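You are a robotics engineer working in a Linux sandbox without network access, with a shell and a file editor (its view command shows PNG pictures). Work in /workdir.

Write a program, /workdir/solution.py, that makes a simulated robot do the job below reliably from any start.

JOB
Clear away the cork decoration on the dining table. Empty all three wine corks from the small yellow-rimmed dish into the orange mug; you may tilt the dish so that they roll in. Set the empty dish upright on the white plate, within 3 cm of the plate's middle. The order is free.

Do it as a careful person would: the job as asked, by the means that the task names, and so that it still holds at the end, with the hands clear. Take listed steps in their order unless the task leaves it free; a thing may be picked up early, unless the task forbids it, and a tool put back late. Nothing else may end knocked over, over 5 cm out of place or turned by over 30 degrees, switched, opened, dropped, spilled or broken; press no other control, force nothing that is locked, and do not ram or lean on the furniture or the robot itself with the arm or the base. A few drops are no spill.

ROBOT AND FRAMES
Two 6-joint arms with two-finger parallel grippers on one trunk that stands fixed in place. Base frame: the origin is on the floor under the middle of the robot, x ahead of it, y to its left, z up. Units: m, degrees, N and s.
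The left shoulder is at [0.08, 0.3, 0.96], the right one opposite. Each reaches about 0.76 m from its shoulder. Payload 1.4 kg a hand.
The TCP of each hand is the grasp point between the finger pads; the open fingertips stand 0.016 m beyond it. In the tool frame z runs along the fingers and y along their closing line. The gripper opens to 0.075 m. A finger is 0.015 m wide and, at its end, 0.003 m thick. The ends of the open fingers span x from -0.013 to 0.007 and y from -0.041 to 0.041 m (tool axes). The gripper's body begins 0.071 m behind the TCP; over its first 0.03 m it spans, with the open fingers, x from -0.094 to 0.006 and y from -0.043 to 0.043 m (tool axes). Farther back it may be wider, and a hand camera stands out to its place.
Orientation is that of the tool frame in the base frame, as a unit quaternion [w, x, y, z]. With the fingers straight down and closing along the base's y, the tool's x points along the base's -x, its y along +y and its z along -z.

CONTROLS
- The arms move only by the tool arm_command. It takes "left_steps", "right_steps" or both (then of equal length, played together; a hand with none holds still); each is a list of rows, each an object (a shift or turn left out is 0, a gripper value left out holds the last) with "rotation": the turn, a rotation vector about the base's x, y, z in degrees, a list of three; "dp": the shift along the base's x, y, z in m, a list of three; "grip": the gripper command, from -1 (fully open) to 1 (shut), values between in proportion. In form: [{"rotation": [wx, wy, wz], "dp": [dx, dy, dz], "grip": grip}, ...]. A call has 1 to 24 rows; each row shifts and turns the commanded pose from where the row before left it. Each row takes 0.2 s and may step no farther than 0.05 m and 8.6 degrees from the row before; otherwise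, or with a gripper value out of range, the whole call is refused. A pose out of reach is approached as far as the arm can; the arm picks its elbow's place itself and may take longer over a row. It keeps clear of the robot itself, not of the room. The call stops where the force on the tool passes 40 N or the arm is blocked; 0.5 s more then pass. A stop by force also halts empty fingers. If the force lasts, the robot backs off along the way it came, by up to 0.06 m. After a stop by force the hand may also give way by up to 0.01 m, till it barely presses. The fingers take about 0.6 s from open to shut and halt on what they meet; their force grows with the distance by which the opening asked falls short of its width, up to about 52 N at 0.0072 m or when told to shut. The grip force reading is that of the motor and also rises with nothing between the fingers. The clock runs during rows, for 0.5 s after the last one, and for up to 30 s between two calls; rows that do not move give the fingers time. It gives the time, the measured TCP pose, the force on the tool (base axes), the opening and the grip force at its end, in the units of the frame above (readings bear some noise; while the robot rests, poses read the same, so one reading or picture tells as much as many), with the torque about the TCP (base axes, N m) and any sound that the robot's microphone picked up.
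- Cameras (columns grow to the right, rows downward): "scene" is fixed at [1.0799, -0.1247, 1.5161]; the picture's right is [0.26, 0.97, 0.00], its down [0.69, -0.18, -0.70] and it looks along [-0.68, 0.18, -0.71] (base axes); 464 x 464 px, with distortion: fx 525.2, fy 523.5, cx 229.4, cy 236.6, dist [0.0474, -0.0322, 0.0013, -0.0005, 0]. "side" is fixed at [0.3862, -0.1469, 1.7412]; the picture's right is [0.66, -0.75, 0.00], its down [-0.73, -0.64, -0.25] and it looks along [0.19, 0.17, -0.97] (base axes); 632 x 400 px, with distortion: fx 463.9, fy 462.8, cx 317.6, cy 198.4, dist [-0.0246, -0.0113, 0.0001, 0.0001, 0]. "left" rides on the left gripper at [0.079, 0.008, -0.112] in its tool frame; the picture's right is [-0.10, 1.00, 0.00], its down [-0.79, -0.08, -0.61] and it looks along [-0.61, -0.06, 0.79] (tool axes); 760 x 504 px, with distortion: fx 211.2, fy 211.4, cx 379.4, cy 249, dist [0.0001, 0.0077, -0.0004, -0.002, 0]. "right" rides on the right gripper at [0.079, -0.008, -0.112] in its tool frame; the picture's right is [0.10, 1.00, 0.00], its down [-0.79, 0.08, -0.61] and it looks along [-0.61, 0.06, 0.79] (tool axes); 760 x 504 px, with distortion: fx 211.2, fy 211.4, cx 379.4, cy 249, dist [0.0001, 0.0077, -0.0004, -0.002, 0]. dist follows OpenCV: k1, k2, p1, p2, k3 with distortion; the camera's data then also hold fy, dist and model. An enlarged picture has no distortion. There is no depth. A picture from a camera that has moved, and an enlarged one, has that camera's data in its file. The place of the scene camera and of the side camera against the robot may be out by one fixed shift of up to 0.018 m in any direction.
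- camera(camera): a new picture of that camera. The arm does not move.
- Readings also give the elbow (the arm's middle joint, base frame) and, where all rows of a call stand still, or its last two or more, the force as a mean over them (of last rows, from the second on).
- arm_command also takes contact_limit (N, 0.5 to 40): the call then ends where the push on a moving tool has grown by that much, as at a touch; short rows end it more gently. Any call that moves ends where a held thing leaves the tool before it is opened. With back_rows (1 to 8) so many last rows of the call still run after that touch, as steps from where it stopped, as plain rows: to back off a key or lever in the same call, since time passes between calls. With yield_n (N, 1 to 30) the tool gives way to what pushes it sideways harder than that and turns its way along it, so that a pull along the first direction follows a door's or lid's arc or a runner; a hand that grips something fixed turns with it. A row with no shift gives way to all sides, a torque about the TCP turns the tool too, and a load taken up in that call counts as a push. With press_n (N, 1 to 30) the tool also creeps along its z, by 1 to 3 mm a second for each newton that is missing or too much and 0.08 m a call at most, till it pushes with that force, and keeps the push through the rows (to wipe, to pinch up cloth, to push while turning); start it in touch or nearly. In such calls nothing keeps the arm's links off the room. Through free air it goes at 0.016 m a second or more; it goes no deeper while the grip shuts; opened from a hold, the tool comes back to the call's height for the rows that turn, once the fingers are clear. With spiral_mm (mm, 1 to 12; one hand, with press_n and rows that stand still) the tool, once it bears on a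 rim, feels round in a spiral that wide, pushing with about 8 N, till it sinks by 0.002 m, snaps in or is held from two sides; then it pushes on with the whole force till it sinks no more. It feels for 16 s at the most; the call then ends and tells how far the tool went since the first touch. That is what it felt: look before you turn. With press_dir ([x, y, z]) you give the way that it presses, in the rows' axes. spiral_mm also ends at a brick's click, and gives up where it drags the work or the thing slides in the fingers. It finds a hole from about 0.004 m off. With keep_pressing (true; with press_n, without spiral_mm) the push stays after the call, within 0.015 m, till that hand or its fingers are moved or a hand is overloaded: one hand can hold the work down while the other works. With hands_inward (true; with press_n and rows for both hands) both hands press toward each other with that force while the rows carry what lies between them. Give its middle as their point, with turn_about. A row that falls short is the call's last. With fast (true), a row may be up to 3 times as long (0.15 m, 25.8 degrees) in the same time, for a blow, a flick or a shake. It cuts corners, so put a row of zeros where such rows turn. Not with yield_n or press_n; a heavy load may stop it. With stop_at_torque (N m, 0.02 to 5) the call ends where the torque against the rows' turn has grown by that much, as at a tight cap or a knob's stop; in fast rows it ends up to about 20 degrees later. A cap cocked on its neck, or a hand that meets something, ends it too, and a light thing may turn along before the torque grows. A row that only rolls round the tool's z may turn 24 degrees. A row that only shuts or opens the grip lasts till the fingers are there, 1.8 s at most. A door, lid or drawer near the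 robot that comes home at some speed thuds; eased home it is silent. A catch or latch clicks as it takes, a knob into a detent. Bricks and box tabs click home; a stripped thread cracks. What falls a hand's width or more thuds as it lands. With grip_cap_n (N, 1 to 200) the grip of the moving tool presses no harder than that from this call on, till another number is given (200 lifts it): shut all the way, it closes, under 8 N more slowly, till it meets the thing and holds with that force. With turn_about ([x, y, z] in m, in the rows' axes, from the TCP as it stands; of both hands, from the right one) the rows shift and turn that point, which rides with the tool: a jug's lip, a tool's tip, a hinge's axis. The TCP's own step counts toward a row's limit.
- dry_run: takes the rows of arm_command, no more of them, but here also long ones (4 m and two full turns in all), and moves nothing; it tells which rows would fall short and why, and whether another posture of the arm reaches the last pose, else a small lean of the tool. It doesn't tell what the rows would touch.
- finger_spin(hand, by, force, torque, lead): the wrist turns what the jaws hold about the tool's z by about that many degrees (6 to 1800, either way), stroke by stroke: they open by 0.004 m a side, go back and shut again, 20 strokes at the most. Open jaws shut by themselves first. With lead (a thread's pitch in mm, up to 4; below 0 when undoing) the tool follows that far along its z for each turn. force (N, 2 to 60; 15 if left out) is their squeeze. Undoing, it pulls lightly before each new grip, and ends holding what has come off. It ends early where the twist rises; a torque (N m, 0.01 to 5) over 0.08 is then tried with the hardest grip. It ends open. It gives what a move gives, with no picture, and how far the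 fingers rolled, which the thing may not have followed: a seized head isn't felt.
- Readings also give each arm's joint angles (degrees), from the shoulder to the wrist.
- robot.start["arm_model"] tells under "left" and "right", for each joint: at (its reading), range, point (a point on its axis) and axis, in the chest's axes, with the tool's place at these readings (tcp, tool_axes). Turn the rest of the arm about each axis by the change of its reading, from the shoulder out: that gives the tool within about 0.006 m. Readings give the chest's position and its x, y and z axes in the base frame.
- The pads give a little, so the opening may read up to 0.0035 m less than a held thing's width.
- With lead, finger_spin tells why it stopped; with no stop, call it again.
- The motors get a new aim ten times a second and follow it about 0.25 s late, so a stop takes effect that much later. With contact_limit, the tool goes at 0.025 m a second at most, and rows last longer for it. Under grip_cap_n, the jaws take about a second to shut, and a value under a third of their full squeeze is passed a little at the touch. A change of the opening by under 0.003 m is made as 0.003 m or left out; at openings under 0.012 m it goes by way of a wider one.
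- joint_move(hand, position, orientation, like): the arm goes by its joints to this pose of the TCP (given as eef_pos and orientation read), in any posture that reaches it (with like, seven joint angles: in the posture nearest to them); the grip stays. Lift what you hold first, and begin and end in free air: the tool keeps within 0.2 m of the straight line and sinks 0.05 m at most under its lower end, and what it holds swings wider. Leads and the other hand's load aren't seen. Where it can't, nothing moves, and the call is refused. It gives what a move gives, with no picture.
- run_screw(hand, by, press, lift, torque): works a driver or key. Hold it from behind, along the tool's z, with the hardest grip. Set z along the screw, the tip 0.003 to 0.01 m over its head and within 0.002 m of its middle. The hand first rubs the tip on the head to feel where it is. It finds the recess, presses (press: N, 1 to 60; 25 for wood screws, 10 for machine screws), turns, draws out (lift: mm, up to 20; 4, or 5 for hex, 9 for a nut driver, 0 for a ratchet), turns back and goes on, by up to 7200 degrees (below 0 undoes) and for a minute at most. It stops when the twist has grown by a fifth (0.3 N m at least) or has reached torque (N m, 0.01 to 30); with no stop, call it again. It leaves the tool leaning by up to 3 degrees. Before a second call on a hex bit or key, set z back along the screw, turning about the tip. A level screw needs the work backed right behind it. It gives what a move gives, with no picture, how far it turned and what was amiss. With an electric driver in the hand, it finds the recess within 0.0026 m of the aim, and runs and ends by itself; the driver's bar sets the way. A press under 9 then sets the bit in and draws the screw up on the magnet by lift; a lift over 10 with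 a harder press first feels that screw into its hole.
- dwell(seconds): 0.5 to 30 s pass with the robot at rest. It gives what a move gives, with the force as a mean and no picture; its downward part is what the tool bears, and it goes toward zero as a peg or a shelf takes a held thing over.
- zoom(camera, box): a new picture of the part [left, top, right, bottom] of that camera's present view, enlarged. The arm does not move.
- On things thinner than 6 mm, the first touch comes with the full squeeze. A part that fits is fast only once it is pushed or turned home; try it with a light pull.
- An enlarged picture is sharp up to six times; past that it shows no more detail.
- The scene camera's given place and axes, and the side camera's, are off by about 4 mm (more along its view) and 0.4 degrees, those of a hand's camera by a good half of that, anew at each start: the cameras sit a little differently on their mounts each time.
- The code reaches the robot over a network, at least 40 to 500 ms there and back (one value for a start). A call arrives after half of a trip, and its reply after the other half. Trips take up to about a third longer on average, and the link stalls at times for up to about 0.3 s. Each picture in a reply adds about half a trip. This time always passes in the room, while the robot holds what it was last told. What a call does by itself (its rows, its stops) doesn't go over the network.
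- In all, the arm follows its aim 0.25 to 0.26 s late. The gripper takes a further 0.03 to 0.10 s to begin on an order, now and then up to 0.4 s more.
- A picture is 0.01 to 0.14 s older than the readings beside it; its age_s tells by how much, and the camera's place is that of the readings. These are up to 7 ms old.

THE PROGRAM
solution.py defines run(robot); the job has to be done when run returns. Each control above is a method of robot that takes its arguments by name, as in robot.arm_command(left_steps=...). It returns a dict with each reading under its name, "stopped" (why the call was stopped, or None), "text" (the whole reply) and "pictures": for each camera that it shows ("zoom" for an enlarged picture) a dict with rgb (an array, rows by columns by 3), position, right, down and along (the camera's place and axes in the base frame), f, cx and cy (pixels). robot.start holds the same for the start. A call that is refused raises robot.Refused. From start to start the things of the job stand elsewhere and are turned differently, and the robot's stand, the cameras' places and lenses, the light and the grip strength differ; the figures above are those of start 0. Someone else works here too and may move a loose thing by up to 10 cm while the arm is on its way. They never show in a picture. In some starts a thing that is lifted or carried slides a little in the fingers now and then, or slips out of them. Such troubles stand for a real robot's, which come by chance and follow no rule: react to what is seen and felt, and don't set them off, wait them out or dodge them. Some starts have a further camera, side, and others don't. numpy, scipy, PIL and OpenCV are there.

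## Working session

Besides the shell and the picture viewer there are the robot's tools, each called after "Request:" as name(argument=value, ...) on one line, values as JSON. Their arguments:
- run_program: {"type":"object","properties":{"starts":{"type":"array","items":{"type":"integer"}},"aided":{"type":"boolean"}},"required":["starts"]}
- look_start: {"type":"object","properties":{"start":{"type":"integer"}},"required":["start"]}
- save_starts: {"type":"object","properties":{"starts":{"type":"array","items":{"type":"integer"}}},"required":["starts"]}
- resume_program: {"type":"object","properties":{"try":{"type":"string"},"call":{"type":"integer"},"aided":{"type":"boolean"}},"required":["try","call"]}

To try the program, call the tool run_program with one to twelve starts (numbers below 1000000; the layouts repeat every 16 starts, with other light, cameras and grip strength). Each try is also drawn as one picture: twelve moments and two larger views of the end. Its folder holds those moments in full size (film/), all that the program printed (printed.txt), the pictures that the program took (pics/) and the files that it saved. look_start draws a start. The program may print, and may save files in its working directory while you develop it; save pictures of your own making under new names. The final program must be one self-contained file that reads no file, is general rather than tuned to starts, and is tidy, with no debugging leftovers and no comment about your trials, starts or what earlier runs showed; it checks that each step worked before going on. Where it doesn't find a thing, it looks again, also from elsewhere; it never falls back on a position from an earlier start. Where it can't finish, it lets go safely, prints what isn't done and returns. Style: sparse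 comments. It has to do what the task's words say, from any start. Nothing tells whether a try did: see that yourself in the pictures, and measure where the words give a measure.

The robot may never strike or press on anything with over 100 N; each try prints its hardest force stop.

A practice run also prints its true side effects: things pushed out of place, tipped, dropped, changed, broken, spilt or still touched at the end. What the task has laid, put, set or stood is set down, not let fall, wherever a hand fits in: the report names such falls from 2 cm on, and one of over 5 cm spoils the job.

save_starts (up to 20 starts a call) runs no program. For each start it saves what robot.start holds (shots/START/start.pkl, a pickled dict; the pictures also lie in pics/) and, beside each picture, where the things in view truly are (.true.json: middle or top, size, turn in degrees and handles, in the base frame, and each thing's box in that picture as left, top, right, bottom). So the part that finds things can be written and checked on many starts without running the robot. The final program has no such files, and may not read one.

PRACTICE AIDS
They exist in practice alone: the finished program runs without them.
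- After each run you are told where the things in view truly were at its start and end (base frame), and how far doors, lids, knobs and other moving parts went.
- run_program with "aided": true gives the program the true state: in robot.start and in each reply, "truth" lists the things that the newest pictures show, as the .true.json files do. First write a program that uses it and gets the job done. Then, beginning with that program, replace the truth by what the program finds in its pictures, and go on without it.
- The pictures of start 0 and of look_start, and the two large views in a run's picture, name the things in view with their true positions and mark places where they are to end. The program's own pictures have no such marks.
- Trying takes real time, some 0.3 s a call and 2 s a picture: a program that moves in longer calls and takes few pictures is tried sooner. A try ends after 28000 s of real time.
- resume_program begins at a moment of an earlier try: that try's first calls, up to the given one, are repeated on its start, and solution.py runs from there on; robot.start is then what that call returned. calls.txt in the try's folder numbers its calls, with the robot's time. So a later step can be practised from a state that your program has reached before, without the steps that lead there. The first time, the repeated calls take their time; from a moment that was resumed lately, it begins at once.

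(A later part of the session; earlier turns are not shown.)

```bash
cd /workdir/dev && cat p3_corks.py
```

```text
# ---------------------------------------------------------------- corks

@dataclass
class Cork:
    centre: np.ndarray
    axis: np.ndarray

    def distance(self, points):
        """Signed distance of points from the cork's surface."""
        offset = points - self.centre
        along = offset @ self.axis
        radial = np.sqrt(np.maximum((offset * offset).sum(-1) - along ** 2, 0))
        return corner_distance(radial - CORK_RADIUS, np.abs(along) - CORK_HALF)

    def surface(self):
        ring = circle(CORK_RADIUS, 10, self.axis)
        return np.vstack([self.centre + ring + s * self.axis for s in np.linspace(-CORK_HALF, CORK_HALF, 5)])


def corner_distance(a, b):
    return np.hypot(np.maximum(a, 0), np.maximum(b, 0)) + np.minimum(np.maximum(a, b), 0)


class Silhouette:
    """What one camera sees through a level window: cork, no cork, or nothing known."""

    PITCH = 0.0008

    def __init__(self, view, middle, half):
        self.eye, self.middle, self.half = view.place.copy(), middle, half
        side = np.arange(-half, half + 1e-9, self.PITCH)
        self.points = middle + grid(side, side, [0.0]).reshape(len(side), len(side), 3)
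        self.pixels = view.project(self.points)
        self.known = view.shows(self.pixels)
        self.cork = np.zeros_like(self.known)

    def room(self, points):
        """How far the sight line to each point is from any that shows no cork; below 0 on those."""
        clear = (self.known & ~self.cork).astype(np.uint8)
        field = cv2.distanceTransform(1 - clear, cv2.DIST_L2, 5) - cv2.distanceTransform(clear, cv2.DIST_L2, 5)
        reach = (self.middle[2] - self.eye[2]) / (points[..., 2:] - self.eye[2])
        cells = ((self.eye + (points - self.eye) * reach - self.middle)[..., :2] + self.half) / self.PITCH
        room = map_coordinates(np.minimum(field, 40), [cells[..., 0], cells[..., 1]], order=1, cval=40)
        return room * self.PITCH / reach[..., 0]

    def rays(self, mask):
        direction = unit(self.points[mask] - self.eye)
        return np.c_[direction, np.cross(direction, self.eye)]

    def sparse(self, every):
        mask = np.zeros_like(self.known)
        mask[::every, ::every] = True
        mask &= self.known
        return self.rays(mask), self.cork[mask]

    def border(self):
        """Rays on both sides of the corks' outline."""
        near = [cv2.dilate(m.astype(np.uint8), cv2.getStructuringElement(cv2.MORPH_CROSS, (3, 3))) > 0
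                for m in (self.known & self.cork, self.known & ~self.cork)]
        return self.rays(near[0] & near[1] & self.known)


def ray_gap(rays, centres, axes):
    """By how much each ray misses each cork; below 0 for a hit. Rays are direction and moment."""
    direction, moment = rays[:, :3], rays[:, 3:]
    cos = axes @ direction.T
    sin = np.sqrt(np.maximum(1 - cos ** 2, 1e-6))
    side = (axes @ moment.T - np.cross(centres, axes) @ direction.T) / sin
    along = (axes @ np.cross(moment, direction).T - (centres * axes).sum(1)[:, None]
             + (centres @ direction.T) * cos) / sin
    arc = np.sqrt(np.maximum(CORK_RADIUS ** 2 - side ** 2, 1e-7))
    slope = np.minimum(np.abs(cos * side) / arc, 3)
    end = (np.abs(along) - CORK_HALF * sin - np.abs(cos) * arc) / np.sqrt(1 + slope ** 2)
    return corner_distance(np.abs(side) - CORK_RADIUS, end)


def cork_axes(steepest):
    axes = [[np.cos(a) * np.cos(e), np.sin(a) * np.cos(e), np.sin(e)]
            for e in np.radians(np.arange(0, steepest + 1, 15))
            for a in np.linspace(0, 2 * np.pi if e else np.pi, max(1, int(24 * np.cos(e))) if e else 15, False)]
    return np.array(axes)


def possible_corks(silhouettes, centres, axes, floor):
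    """The poses, out of all given centres and axes, that stay within every silhouette and over the floor."""
    def room(points):
        return np.min([s.room(points) for s in silhouettes] + [points[..., 2] - floor(points)], 0)

    centres = centres[room(centres) > CORK_RADIUS - 0.003]
    centres, axes = np.repeat(centres, len(axes), 0), np.tile(axes, (len(centres), 1))
    for sign in (1, -1):
        keep = room(centres + sign * (CORK_HALF - 0.005) * axes) > 0.002
        centres, axes = centres[keep], axes[keep]
    first, second = across(axes)
    excess = np.zeros(len(centres))
    for sign, angle in product((1, -1), np.arange(6) * np.pi / 3):
        edge = centres + sign * CORK_HALF * axes + CORK_RADIUS * (np.cos(angle) * first + np.sin(angle) * second)
        excess += np.minimum(room(edge), 0) ** 2
        keep = excess < 0.009 ** 2
        centres, axes, first, second, excess = (a[keep] for a in (centres, axes, first, second, excess))
    return centres, axes


def refine_corks(corks, silhouettes, floor):
    """Fit the corks to the outlines; returns them and the misfit as a share of the cork area."""
    border = np.vstack([s.border() for s in silhouettes])
    rays, is_cork = (np.concatenate(part) for part in zip(*(s.sparse(3) for s in silhouettes)))
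    border, sign = border[::2], np.where(is_cork, 1, -1)
    start = np.array([c.centre for c in corks])
    axes = np.array([c.axis for c in corks])
    first, second = across(axes)

    def unpack(x):
        x = x.reshape(-1, 5)
        return start + x[:, :3], unit(axes + (x[:, 3:4] * first + x[:, 4:] * second) / CORK_HALF)

    def misfit(x):
        centres, directions = unpack(x)
        ends = np.stack([centres + s * (CORK_HALF - 0.006) * directions for s in (-1, -0.5, 0, 0.5, 1)], 1)
        parts = [ray_gap(border, centres, directions).min(0),
                 np.maximum(sign * ray_gap(rays, centres, directions).min(0), 0),
                 np.minimum(ends[..., 2] - floor(ends) - CORK_RADIUS + 0.002, 0).ravel() * 3, 0.1 * x]
        for i in range(len(corks)):
            gaps = Cork(centres[i], directions[i]).distance(np.delete(ends[:, 1:4], i, 0))
            parts.append(3 * np.minimum(gaps - CORK_RADIUS + 0.001, 0).ravel())
        return np.concatenate(parts)

    fit = least_squares(misfit, np.zeros(5 * len(corks)), loss="soft_l1", f_scale=0.0007, x_scale=0.001,
                        max_nfev=25, ftol=1e-3, gtol=None)
    centres, axes = unpack(fit.x)
    wrong = np.clip(sign * ray_gap(rays, centres, axes).min(0) / 0.0015, 0, 1).sum()
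    return [Cork(*pose) for pose in zip(centres, axes)], wrong / max(is_cork.sum(), 1)


def fit_corks(silhouettes, centres, axes, floor, most):
    """The fewest corks that explain the silhouettes, and the share left unexplained."""
    rays, is_cork = (np.concatenate(part) for part in zip(*(s.sparse(4) for s in silhouettes)))
    if is_cork.sum() < 14 * len(silhouettes):
        return [], 0.0
    centres, axes = possible_corks(silhouettes, centres, axes, floor)
    if not len(centres):
        return [], 1.0
    random = np.random.default_rng(0)
    pick = random.permutation(len(centres))[:16000]
    centres, axes = centres[pick], axes[pick]
    hits = np.vstack([ray_gap(rays, centres[i:i + 500], axes[i:i + 500]) < 0 for i in range(0, len(pick), 500)])
    cover, cost = hits[:, is_cork].astype(np.float32), hits[:, ~is_cork].sum(1)
    cores = np.stack([centres + s * (CORK_HALF - CORK_RADIUS) * axes for s in (-1, 0, 1)], 1)

    def gains(others):
        gain = cover @ (1 - cover[others].max(0, initial=0)) - cost
        for i in others:
            gap = Cork(centres[i], axes[i]).distance(cores).min(1)
            gain = gain - 5e3 * np.maximum(CORK_RADIUS - 0.003 - gap, 0)
        return gain

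    best = [], 1.0
    for count in range(1, most + 1):
        sets = {}
        for _ in range(1 if count == 1 else 24):
            chosen = list(random.integers(len(centres), size=count - 1))
            for _ in range(3 * count):
                others = chosen[len(chosen) + 1 - count:]
                gain = gains(others)
                chosen = others + [int(gain.argmax())]
            sets[tuple(sorted(chosen))] = gain.max() + cover[others].max(0, initial=0).sum() - cost[others].sum()
        ranked = sorted(sets, key=sets.get, reverse=True)
        if count < most and sets[ranked[0]] < 0.7 * is_cork.sum():
            continue
        fits = [refine_corks([Cork(centres[i], axes[i]) for i in chosen], silhouettes, floor) for chosen in ranked[:4]]
        fit = min(fits, key=lambda f: f[1])
        if fit[1] < 0.7 * best[1]:
            best = fit
        if best[1] < 0.04:
            break
    return best


def dish_silhouette(view, dish, hidden):
    """The corks against the dish's white inside; None where the dish is not in clear view."""
    radius = RIMS["dish"][0]
    seen = Silhouette(view, dish, radius)
    reach = norm(seen.points - dish)
    seen.known &= (reach < radius - max(0.0012, 2 / view.scale(dish))) & ~hidden(seen.eye, seen.points)
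    tint, blue = view.sample(view.tint, seen.pixels), view.sample(view.blue, seen.pixels)
    gripper = np.uint8((tint < 0.12) & (blue < 0.4 * np.percentile(blue, 95)))
    gripper = cv2.morphologyEx(gripper, cv2.MORPH_OPEN, np.ones((4, 4), np.uint8))
    seen.known &= cv2.dilate(gripper, np.ones((9, 9), np.uint8)) == 0
    if seen.known.sum() < 0.6 * (reach < radius).sum():
        return None
    white = np.percentile(tint[seen.known], 25)
    cork = seen.known & (tint > white + 0.14)
    seen.cork = cv2.morphologyEx(cork.astype(np.uint8), cv2.MORPH_OPEN, np.ones((3, 3), np.uint8)) > 0
    return seen


def corks_in_dish(silhouettes, dish):
    """The corks in the dish and the misfit; a picture that contradicts the others is left out."""
    table = dish[2] - RIMS["dish"][1]
    side = np.arange(-0.04, 0.0401, 0.0025)
    offsets = grid(side, side, np.arange(0.0175, 0.05, 0.003))
    centres = offsets[norm(offsets[:, :2]) < 0.041] + [dish[0], dish[1], table]

    def floor(points):
        return table + np.interp(norm(points[..., :2] - dish[:2]), *BOWL_INNER.T) - 0.001

    fits = [fit_corks(silhouettes, centres, cork_axes(90), floor, CORKS)]
    if fits[0][1] > 0.05 and len(silhouettes) > 2:
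        fits += [fit_corks(some, centres, cork_axes(90), floor, CORKS)
                 for some in combinations(silhouettes, len(silhouettes) - 1)]
    return min(fits, key=lambda fit: fit[1])


class Outlines:
    """How well one picture shows a cork's outline in any pose, whatever lies behind it."""

    ARC, STRAIGHT = np.radians([25, 70, 110, 155]), np.linspace(0.8, -0.8, 5) * CORK_HALF
    HALF = np.array([[CORK_RADIUS * np.cos(a), CORK_RADIUS * np.sin(a), CORK_HALF] for a in ARC]
                    + [[-CORK_RADIUS, 0, s] for s in STRAIGHT])
    POINTS = np.vstack([HALF, -HALF])
    TANGENTS = np.array(2 * ([[-np.sin(a), np.cos(a), 0] for a in ARC] + [[0, 0, 1]] * len(STRAIGHT)))

    def __init__(self, view, near, blur):
        self.view, width = view, blur * view.scale(near)
        light = np.log(cv2.GaussianBlur(view.rgb[..., 1], (0, 0), max(width, 0.3)) + 10)
        self.slope = np.stack(np.gradient(light)[::-1], -1) * max(width, 0.8)
        self.brown = (view.tint > 0.2) & (view.yellow > 0.36) & (view.yellow < 0.75)

    def at(self, image, pixels):
        column, row = np.moveaxis(np.clip(np.rint(pixels), 0, self.view.size - 1).astype(int), -1, 0)
        return image[row, column]

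    def score(self, centres, axes):
        sight = unit(centres - self.view.place)
        side = unit(np.cross(axes, sight) + 1e-6)
        bulge = np.cross(side, axes)
        bulge *= -np.sign((bulge * sight).sum(1) * (axes * sight).sum(1) + 1e-9)[:, None]
        basis = np.stack([side, bulge, axes], 1)
        pixels = self.view.project(centres[:, None] + self.POINTS @ basis)
        tangent = unit(self.view.project(centres[:, None] + (self.POINTS + 0.002 * self.TANGENTS) @ basis) - pixels)
        slope = self.at(self.slope, pixels)
        edge = np.abs((slope * tangent[..., ::-1]) @ [1, -1]) - np.abs((slope * tangent).sum(-1))
        brown = self.at(self.brown, 0.5 * (pixels + pixels.mean(1, keepdims=True))).mean(1)
        return np.clip(edge / 0.05, 0, 1).mean(1) * brown ** 2 * self.view.shows(pixels).mean(1)


def agreement(outlines, centres, axes):
    """The mean score of cork poses over all pictures but the worst, if there are more than two."""
    scores = np.sort([picture.score(centres, axes) for picture in outlines], 0)
    return scores[int(len(outlines) > 2):].mean(0)


def seek_cork(outlines, cork, span):
    """Shift a cork on its level and turn it about the vertical till it fits best; returns it and its score."""
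    steps = grid(*[np.linspace(-1, 1, 9)] * 2, np.linspace(-1, 1, 5))
    for reach, angle in ((span, 16), (span / 3, 6)):
        centres, axes = cork.centre + steps * [reach, reach, 0], turn(steps[:, 2:] * angle * UP) @ cork.axis
        scores = agreement(outlines, centres, axes)
        cork = Cork(centres[scores.argmax()], axes[scores.argmax()])
    return cork, scores.max()


def new_corks(views, first_views, ground):
    """Lying or standing corks on these points of the ground that the pictures suggest and the first ones don't."""
    now, first = ([Outlines(view, ground.mean(0), 0.002) for view in group] for group in (views, first_views))
    poses = [(CORK_RADIUS * UP, axis) for axis in circle(1, 20)[:10]] + [(CORK_HALF * UP, UP)]
    scores = np.array([agreement(now, ground + rise, np.tile(axis, (len(ground), 1))) for rise, axis in poses])
    while scores.max() > 0.45:
        pose, place = np.unravel_index(scores.argmax(), scores.shape)
        cork, score = seek_cork(now, Cork(ground[place] + poses[pose][0], poses[pose][1]), 0.003)
        log("  likely", cork.centre, scores.max(), score, seek_cork(first, cork, 0.004)[1])  #D
        if score > seek_cork(first, cork, 0.004)[1] + 0.2:
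            yield cork
        scores[:, norm(ground - ground[place]) < 0.02] = 0
```

```bash
cd /workdir/dev && cat p6_job.py
```

```text
# ---------------------------------------------------------------- looking

WORKSPACE = np.array([0.6, 0.05, 0.0]), 0.42
STANCES = ((12, 0.34), (35, 0.38), (-10, 0.45))
NEEDED = ("dish", "mug", "plate")


def onto_level(eye, point, height):
    return eye + (point - eye) * (height - eye[2]) / (point[2] - eye[2])


def crossing(eyes, points):
    """The point nearest to the sight lines from the eyes through the points."""
    sights = unit(np.array(points) - eyes)
    planes = np.eye(3) * 1.001 - sights[:, :, None] * sights[:, None]
    return np.linalg.solve(planes.sum(0), np.einsum("nij,nj->i", planes, points))


class Watch:
    """Keeps the table up to date from all cameras."""

    def __init__(self, robot):
        self.table = Table()
        self.fixed = [Camera(robot, name, self.table) for name in ("scene", "side") if name in robot.start["pictures"]]
        self.hands = [Hand(robot, name, self.table) for name in ("right", "left")]
        self.views, self.first_views = {}, []

    def candidates(self, camera, view, name):
        """Likely centres of a rim: near where it was, anywhere else, and in closer looks."""
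        table, (middle, half), (radius, height) = self.table, WORKSPACE, RIMS[name]
        if name in table.foot:
            yield from level_rims(view, name, table.rim(name), 0.14)
        yield from level_rims(view, name, middle + (table.height + height) * UP, half)
        if name in table.foot and name != "glass":
            yield from level_rims(camera.closeup(view, table.rim(name), radius + 0.06), name, table.rim(name), 0.08)
        if name == "dish" and "plate" in table.foot:
            middle = table.foot["plate"] + (WELL + height) * UP
            rim = leaning_dish(camera.closeup(view, middle, 0.15), middle, 0.12)
            log("  on plate?", camera.name, rim)  #D
            if rim.share > 0.5:
                yield rim.centre

    def sight(self, camera, view, name):
        return next((centre for centre in self.candidates(camera, view, name)
                     if not self.table.mistaken(name, view.place, centre)), None)

    def measure_height(self, camera, view):
        """The table's height, from the apparent size of a rim."""
        for name in ("plate", "dish", "mug"):
            centre = self.sight(camera, view, name)
            if centre is not None:
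                rim = fit_rim([camera.closeup(view, centre, RIMS[name][0])], name, centre, 0.02)
                self.table.height = rim.centre[2] - RIMS[name][1]
                log("height", self.table.height, name, rim.share)  #D
                return True
        return False

    def locate(self, camera, view, name):
        centre, table = self.sight(camera, view, name), self.table
        if centre is None:
            return False
        level = table.height + RIMS[name][1]
        centre = onto_level(view.place, centre, level)
        if name in table.foot and norm(centre - table.rim(name)) < 0.002:
            return True
        if name != "glass":
            rim = fit_rim([camera.closeup(view, centre, RIMS[name][0])], name, centre, 0.005)
            centre = onto_level(view.place, rim.centre, level)
        table.foot[name] = centre - RIMS[name][1] * UP
        if name == "dish":
            table.dish_tilt = np.eye(3)
        log("locate", camera.name, name, table.foot[name])  #D
        return True

    def observe(self, names=tuple(RIMS)):
        """Find things anew with every camera; returns the names of those found."""
        found, self.views = [], {}
        for camera in self.fixed + self.hands:
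            view = camera.look()
            if not self.table.foot:
                camera.registered = self.measure_height(camera, view)
            elif camera.doubt() and not camera.register(view, found) and not camera.registered:
                continue
            self.views[camera] = view
            found += [name for name in names if name not in found and self.locate(camera, view, name)]
        if "mug" in found:
            marks = sum(handle_marks(view, self.table.foot["mug"], BEARINGS) for view in self.views.values())
            self.table.handles = BEARINGS[marks > marks.max() - 0.25]
        log("observe", found, len(self.table.handles))  #D
        return found

    def observe_from(self, stance):
        """Look with the hands out of the way; returns the names of the things that are needed but not found."""
        for hand in self.hands:
            hand.park(*stance)
        found = self.observe()
        return [name for name in NEEDED if name not in found]

    def survey(self):
        """Find the things and return the corks in the dish."""
        for stance in STANCES:
            missing = self.observe_from(stance)
            corks = None if missing else self.dish_corks()
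            if corks is not None:
                self.first_views = self.first_views or list(self.views.values())
                return corks
        raise Setback(f"not found: {', '.join(missing or ['the corks'])}")

    def dish_closeups(self):
        """Close views of the dish, each moved to have it at its place; on the plate its tilt is measured."""
        table, sightings = self.table, []
        dish, on_plate = table.rim("dish"), table.dish_at_plate()
        for camera, view in self.views.items():
            if table.hidden(view.place, dish + circle(RIMS["dish"][0], 16), ("mug",)).mean() < 0.4:
                close = camera.closeup(view, dish, RIMS["dish"][0] + 0.03 * on_plate)
                rim = (leaning_dish(close, dish + WELL * UP, 0.045) if on_plate
                       else fit_rim([close], "dish", seek_rim(close, "dish", dish, 0.012)[0], 0.01))
                sightings += [(close, rim)] if rim.share > 0.45 and right_colour(close, "dish", rim) else []
                log("  dish view", camera.name, (dish - rim.centre) * 1000, rim.normal, rim.share)  #D
        if on_plate and sightings:
            centre = crossing([view.place for view, _ in sightings], [rim.centre for _, rim in sightings])
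            normal = unit(np.median([rim.normal for _, rim in sightings], 0))
            table.dish_tilt, table.foot["dish"] = tipping(UP, normal), centre - RIMS["dish"][1] * normal
            log("dish on plate", table.foot["dish"] - table.foot["plate"], normal)  #D
        for view, rim in sightings:
            view.place = view.place + table.rim("dish") - rim.centre
        return [view for view, _ in sightings]

    def dish_corks(self):
        """The corks in the upright dish, or None if the pictures leave doubt."""
        views, dish = self.dish_closeups(), self.table.rim("dish")
        if len(views) > 1 and not self.table.dish_upright():
            return []
        silhouettes = [seen for view in views if (seen := dish_silhouette(view, dish, self.table.hidden))]
        if len(silhouettes) < 2:
            return None
        corks, misfit = corks_in_dish(silhouettes, dish)
        log("corks", len(silhouettes), misfit, [(c.centre, c.axis) for c in corks])  #D
        return corks if misfit < 0.12 else None

    def stray_corks(self, expected):
        """Corks outside the dish and the mug, confirmed in close views; if expected, sought from elsewhere too."""
        corks = []
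        for stance in STANCES:
            if stance != STANCES[0]:
                self.observe_from(stance)
            for guess in islice(new_corks(self.views.values(), self.first_views, self.table.ground()), 6):
                outlines = [Outlines(camera.closeup(view, guess.centre, 0.035), guess.centre, 0.001)
                            for camera, view in self.views.items()]
                cork, score = seek_cork(outlines, guess, 0.006)
                log("  stray?", cork.centre, cork.axis, score, [seek_cork([o], cork, 0.003)[1] for o in outlines])  #D
                if score > 0.62 and all(norm(cork.centre - other.centre) > 0.022 for other in corks):
                    corks.append(cork)
            log("strays", len(corks), expected)  #D
            if corks or not expected:
                break
        return corks

    def check_unmoved(self, *names):
        for camera in self.fixed:
            view = camera.look()
            for name, known in self.table.rims(*names).items():
                centre = next(level_rims(view, name, known, 0.13), None) if camera.registered else None
                if centre is not None and norm(onto_level(view.place, centre, known[2]) - known) > 0.009:
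                    log("moved", camera.name, name, known, centre)  #D
                    raise Setback(f"the {name} has moved")

    def align(self, hand, name, others=NEEDED):
        """Correct the hand's pose by its camera, exactly so at one rim, and return the view."""
        view = hand.look()
        if name not in hand.register(view, dict.fromkeys((name, *others))):
            raise Setback(f"the {name} is not where it was")
        error = self.table.rim(name) - fit_rim([view], name, self.table.rim(name), 0.004).centre
        hand.shift, view.place = hand.shift + error, view.place + error
        return view

    @staticmethod
    def align_to_cork(hand, cork):
        """Correct the hand's pose by its camera, exactly so at a stray cork."""
        view = hand.look()
        hand.register(view)
        seen, score = seek_cork([Outlines(view, cork.centre, 0.0012)], cork, 0.012)
        log("align cork", (cork.centre - seen.centre) * 1000, score)  #D
        if score < 0.5:
            raise Setback("the cork is not where it was")
        hand.shift = hand.shift + cork.centre - seen.centre


# ---------------------------------------------------------------- the job

CORK_GRIP, DISH_GRIP = 20, 45
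WALL = 0.006
LEANS = np.array([0, 5, -5, 10, -10])
ROUNDS, TRIES = 16, 3


def held_dish(view, hand, hold):
    """The rim of the dish in the hand, in the tool frame, found near an earlier estimate."""
    centre, normal = hand.axes @ hold.centre, hand.axes @ hold.normal
    steps = np.arange(-30, 31, 3.0)
    spins = turn(grid(steps, steps, steps[::2]))
    ring = centre + circle(RIMS["dish"][0], 40, normal)
    likeliest = spins[rim_score(view, "dish", hand.place + ring @ np.swapaxes(spins, 1, 2)).argmax()]
    rim = max((fit_rim([view], "dish", hand.place + spin @ centre, 0.005, spin @ normal, 8)
               for spin in (np.eye(3), likeliest)), key=lambda fit: fit.share)
    log("held dish", rim, turn_of(likeliest), (rim.centre - hand.place - centre) * 1000, hand.width)  #D
    if rim.share < 0.4:
        raise Setback("the dish is not seen in the hand")
    return Rim((rim.centre - hand.place) @ hand.axes, rim.normal @ hand.axes, rim.share)


def level_hold(hand, hold, lean=0):
    """The TCP's offset from the dish's foot and the tool axes that have it level, or the hand steeper by lean."""
    normal = hand.axes @ hold.normal
    axes = tipping(turn(lean * unit(np.cross(hand.axes[:, 2], normal))) @ normal, UP) @ hand.axes
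    return axes @ (RIMS["dish"][1] * hold.normal - hold.centre), axes


class Job:
    def __init__(self, robot):
        self.watch = Watch(robot)
        self.table, self.hands = self.watch.table, self.watch.hands
        self.troubles = Setback, robot.Refused
        self.failed = []
        self.in_dish, self.in_mug, self.released = CORKS, 0, 0
        self.dish_done = False

    def reach(self, plan, stray=None):
        """Bring the open fingers around what the plan aims at."""
        hand, standoff = plan.hand, plan.back(STANDOFF)
        hand.open(plan.opening)
        hand.travel(standoff, plan.axes)
        self.watch.check_unmoved(*RIMS)
        hand.register(hand.look())
        hand.lower(standoff, plan.axes)
        self.watch.check_unmoved(*RIMS)
        self.failed.append(plan)
        if stray:
            self.watch.align_to_cork(hand, stray)
        else:
            self.watch.align(hand, "plate" if self.table.dish_at_plate() else "dish")
        hand.ease(plan.place, plan.axes, plan.axes[:, 2], 0.008)

    def grasp(self, plan, width, give, force):
        hand = plan.hand
        hand.shut(force)
        log("shut", hand.width)  #D
        if not hand.holds(width, give):
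            hand.open(plan.opening)
            hand.withdraw(STANDOFF)
            raise Setback("the fingers missed their hold")

    def choose_cork(self, corks):
        """The best grasp that can also bring its load to the mug, with that load; None if there is none."""
        options = []
        for hand, index in product(self.hands, range(len(corks))):
            plan = plan_cork(hand, self.table, corks, index, self.failed)
            if plan:
                load = load_of(plan, corks)
                drop = plan_drop(hand, self.table, load, plan.aim[1], self.failed)
                options += [(plan.score + drop.score, plan, load)] if drop else []
        return max(options, key=lambda option: option[0])[1:] if options else None

    def move_cork(self, plan, load):
        hand, (cork, width) = plan.hand, plan.aim
        log("plan", hand.name, plan.score, plan.place, plan.opening, hand.linkage.joints(plan.place, plan.axes))  #D
        offset = plan.place - self.table.foot["dish"]
        self.reach(plan, None if self.in_dish else cork)
        self.grasp(plan, width, 0.003, CORK_GRIP)
        for _ in range(TRIES):
            try:
                self.drop_cork(hand, load, width)
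                self.failed.clear()
                return
            except self.troubles as trouble:
                log("SETBACK", trouble)  #D
                if not hand.holds(width):
                    raise Setback("the cork has slipped out") from trouble
                hand.rise()
                self.watch.observe()
        back = self.table.foot["dish"] + offset + 0.004 * UP if self.in_dish else plan.place + 0.003 * UP
        hand.travel(back, plan.axes)
        hand.register(hand.look())
        hand.lower(back, plan.axes)
        raise Setback("the cork could not be brought to the mug")

    def drop_cork(self, hand, load, width):
        plan = plan_drop(hand, self.table, load, width, self.failed)
        if plan is None:
            raise Setback("the mug is out of reach")
        log("drop", plan.score, plan.place, hand.linkage.joints(plan.place, plan.axes), hand.width)  #D
        hand.travel(plan.place, plan.axes)
        self.watch.check_unmoved("mug", "glass")
        hand.register(hand.look(), ("mug", "plate"))
        hand.lower(plan.place + 0.025 * UP, plan.axes)
        self.failed.append(plan)
        self.watch.align(hand, "mug", ("plate",))
        hand.ease(plan.place, plan.axes, -UP, 0.006)
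        self.watch.check_unmoved("mug")
        hand.register(hand.look(), ["mug"])
        log("release", (hand.place - plan.place) * 1000, hand.width)  #D
        if not hand.holds(width) or norm((hand.place - plan.place)[:2]) > 0.008:
            raise Setback("the cork is not over the mug")
        hand.open(plan.opening)
        self.released = len(load)
        hand.rise()

    def move_dish(self):
        table = self.table
        plans = [plan for hand in self.hands if (plan := plan_dish(hand, table, self.failed))]
        if not plans:
            raise Setback("the dish can't be reached")
        plan = max(plans, key=lambda plan: plan.score)
        hand = plan.hand
        log("plan dish", hand.name, plan.score, plan.place, hand.linkage.joints(plan.place, plan.axes))  #D
        self.reach(plan)
        hold = Rim((table.rim("dish") - hand.place) @ hand.axes, table.dish_tilt[:, 2] @ hand.axes)
        self.grasp(plan, WALL, WALL, DISH_GRIP)
        target = table.foot.pop("dish")
        try:
            hand.ease(hand.place + 0.015 * UP, hand.axes, UP, 0.02)
            for _ in range(TRIES):
                try:
                    hold = held_dish(hand.look(), hand, hold)
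                    target = self.set_dish(hand, hold)
                    break
                except self.troubles as trouble:
                    log("SETBACK", trouble)  #D
                    if not hand.holds(WALL):
                        raise Setback("the dish has slipped out") from trouble
                    self.watch.observe(("mug", "plate", "glass"))
            else:
                target = self.set_dish_anywhere(hand, hold)
            hand.open(PINCH_RELEASE)
            hand.withdraw(RETREAT)
        finally:
            table.foot["dish"] = target

    def set_dish(self, hand, hold):
        """Carry the dish low and level to the plate and lower it till it stands; returns its foot's place."""
        table = self.table
        holds = [level_hold(hand, hold, lean) for lean in LEANS]
        scores, places, turned = plan_setting(hand, table, *map(np.array, zip(*holds)))
        k = (scores - 0.8 * np.abs(LEANS)).argmax()
        if not np.isfinite(scores[k]):
            raise Setback("the plate is out of reach with this hold")
        (offset, axes), setting = holds[k], Plan(scores[k], hand, places[k], turned[k], PINCH_RELEASE)
        target = setting.place - setting.axes @ axes.T @ offset
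        way = plan_carry(hand, table, offset, axes, hand.place - offset, setting)
        log("setting", setting.score, scores, setting.place, hand.linkage.joints(setting.place, setting.axes), way[6][0])  #D
        hand.ease(*way[0], UP)
        for part in (way[1:3], way[3:8], way[8:]):
            hand.go(*part, stride=0.02)
        self.watch.check_unmoved("plate")
        for height, spare in ((0.01, 0.012), (-0.004, 0.005)):
            hold = held_dish(self.watch.align(hand, "plate"), hand, hold)
            offset, axes = level_hold(hand, hold, LEANS[k])
            hand.ease(target + offset + height * UP, axes, -UP, spare)
        hold = held_dish(self.watch.align(hand, "plate"), hand, hold)
        foot = hand.place + hand.axes @ (hold.centre - RIMS["dish"][1] * hold.normal)
        log("set", (foot - target) * 1000)  #D
        if foot[2] > target[2] + 0.005:
            raise Setback("the dish does not stand yet")
        return foot

    def set_dish_anywhere(self, hand, hold):
        """Lower the dish onto what lies under it."""
        offset, axes = level_hold(hand, hold)
        foot = (hand.place - offset) * [1, 1, 0] + self.table.height * UP
        while self.table.distance(foot + circle(BOWL_OUTER[1, 0], 12), ("plate",)).min() < 0:
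            foot += 0.001 * UP
        hand.ease(foot + offset, axes, -UP)
        return foot

    def take_stock(self):
        """The corks to fetch next: those in the dish, or else any that have gone astray."""
        corks = self.watch.survey()
        self.in_mug += np.clip(self.in_dish - len(corks), 0, self.released) if self.in_dish else self.released
        self.in_dish, self.released = len(corks), 0
        corks = corks or self.watch.stray_corks(self.in_mug < CORKS)
        self.in_mug = min(self.in_mug, CORKS - len(corks))
        return corks

    def step(self):
        """Do the next thing that the pictures ask for; False when there is none."""
        corks = self.take_stock()
        self.dish_done = self.table.dish_placed()
        if choice := self.choose_cork(corks):
            self.move_cork(*choice)
        elif not self.dish_done:
            self.move_dish()
        else:
            return False
        return True

    def free_hands(self):
        for hand in self.hands:
            if hand.place[2] < self.table.height + 0.07:
                if hand.gripping:
                    hand.open(max(hand.width, 0.01) + 0.008)
                hand.withdraw(STANDOFF)
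            hand.rise()

    def run(self):
        for remaining in range(ROUNDS, -1, -1):
            try:
                self.free_hands()
                if not remaining or not self.step():
                    break
            except self.troubles as trouble:
                print(f"Setback: {trouble}")
                log("SETBACK", trouble)  #D
        log("DONE", self.in_mug, self.dish_done)  #D
        if self.in_mug < CORKS:
            print(f"Not done: only {self.in_mug} of the {CORKS} corks are known to be in the mug.")
        if not self.dish_done:
            print("Not done: the dish was not seen upright in the middle of the plate.")


def run(robot):
    Job(robot).run()
```

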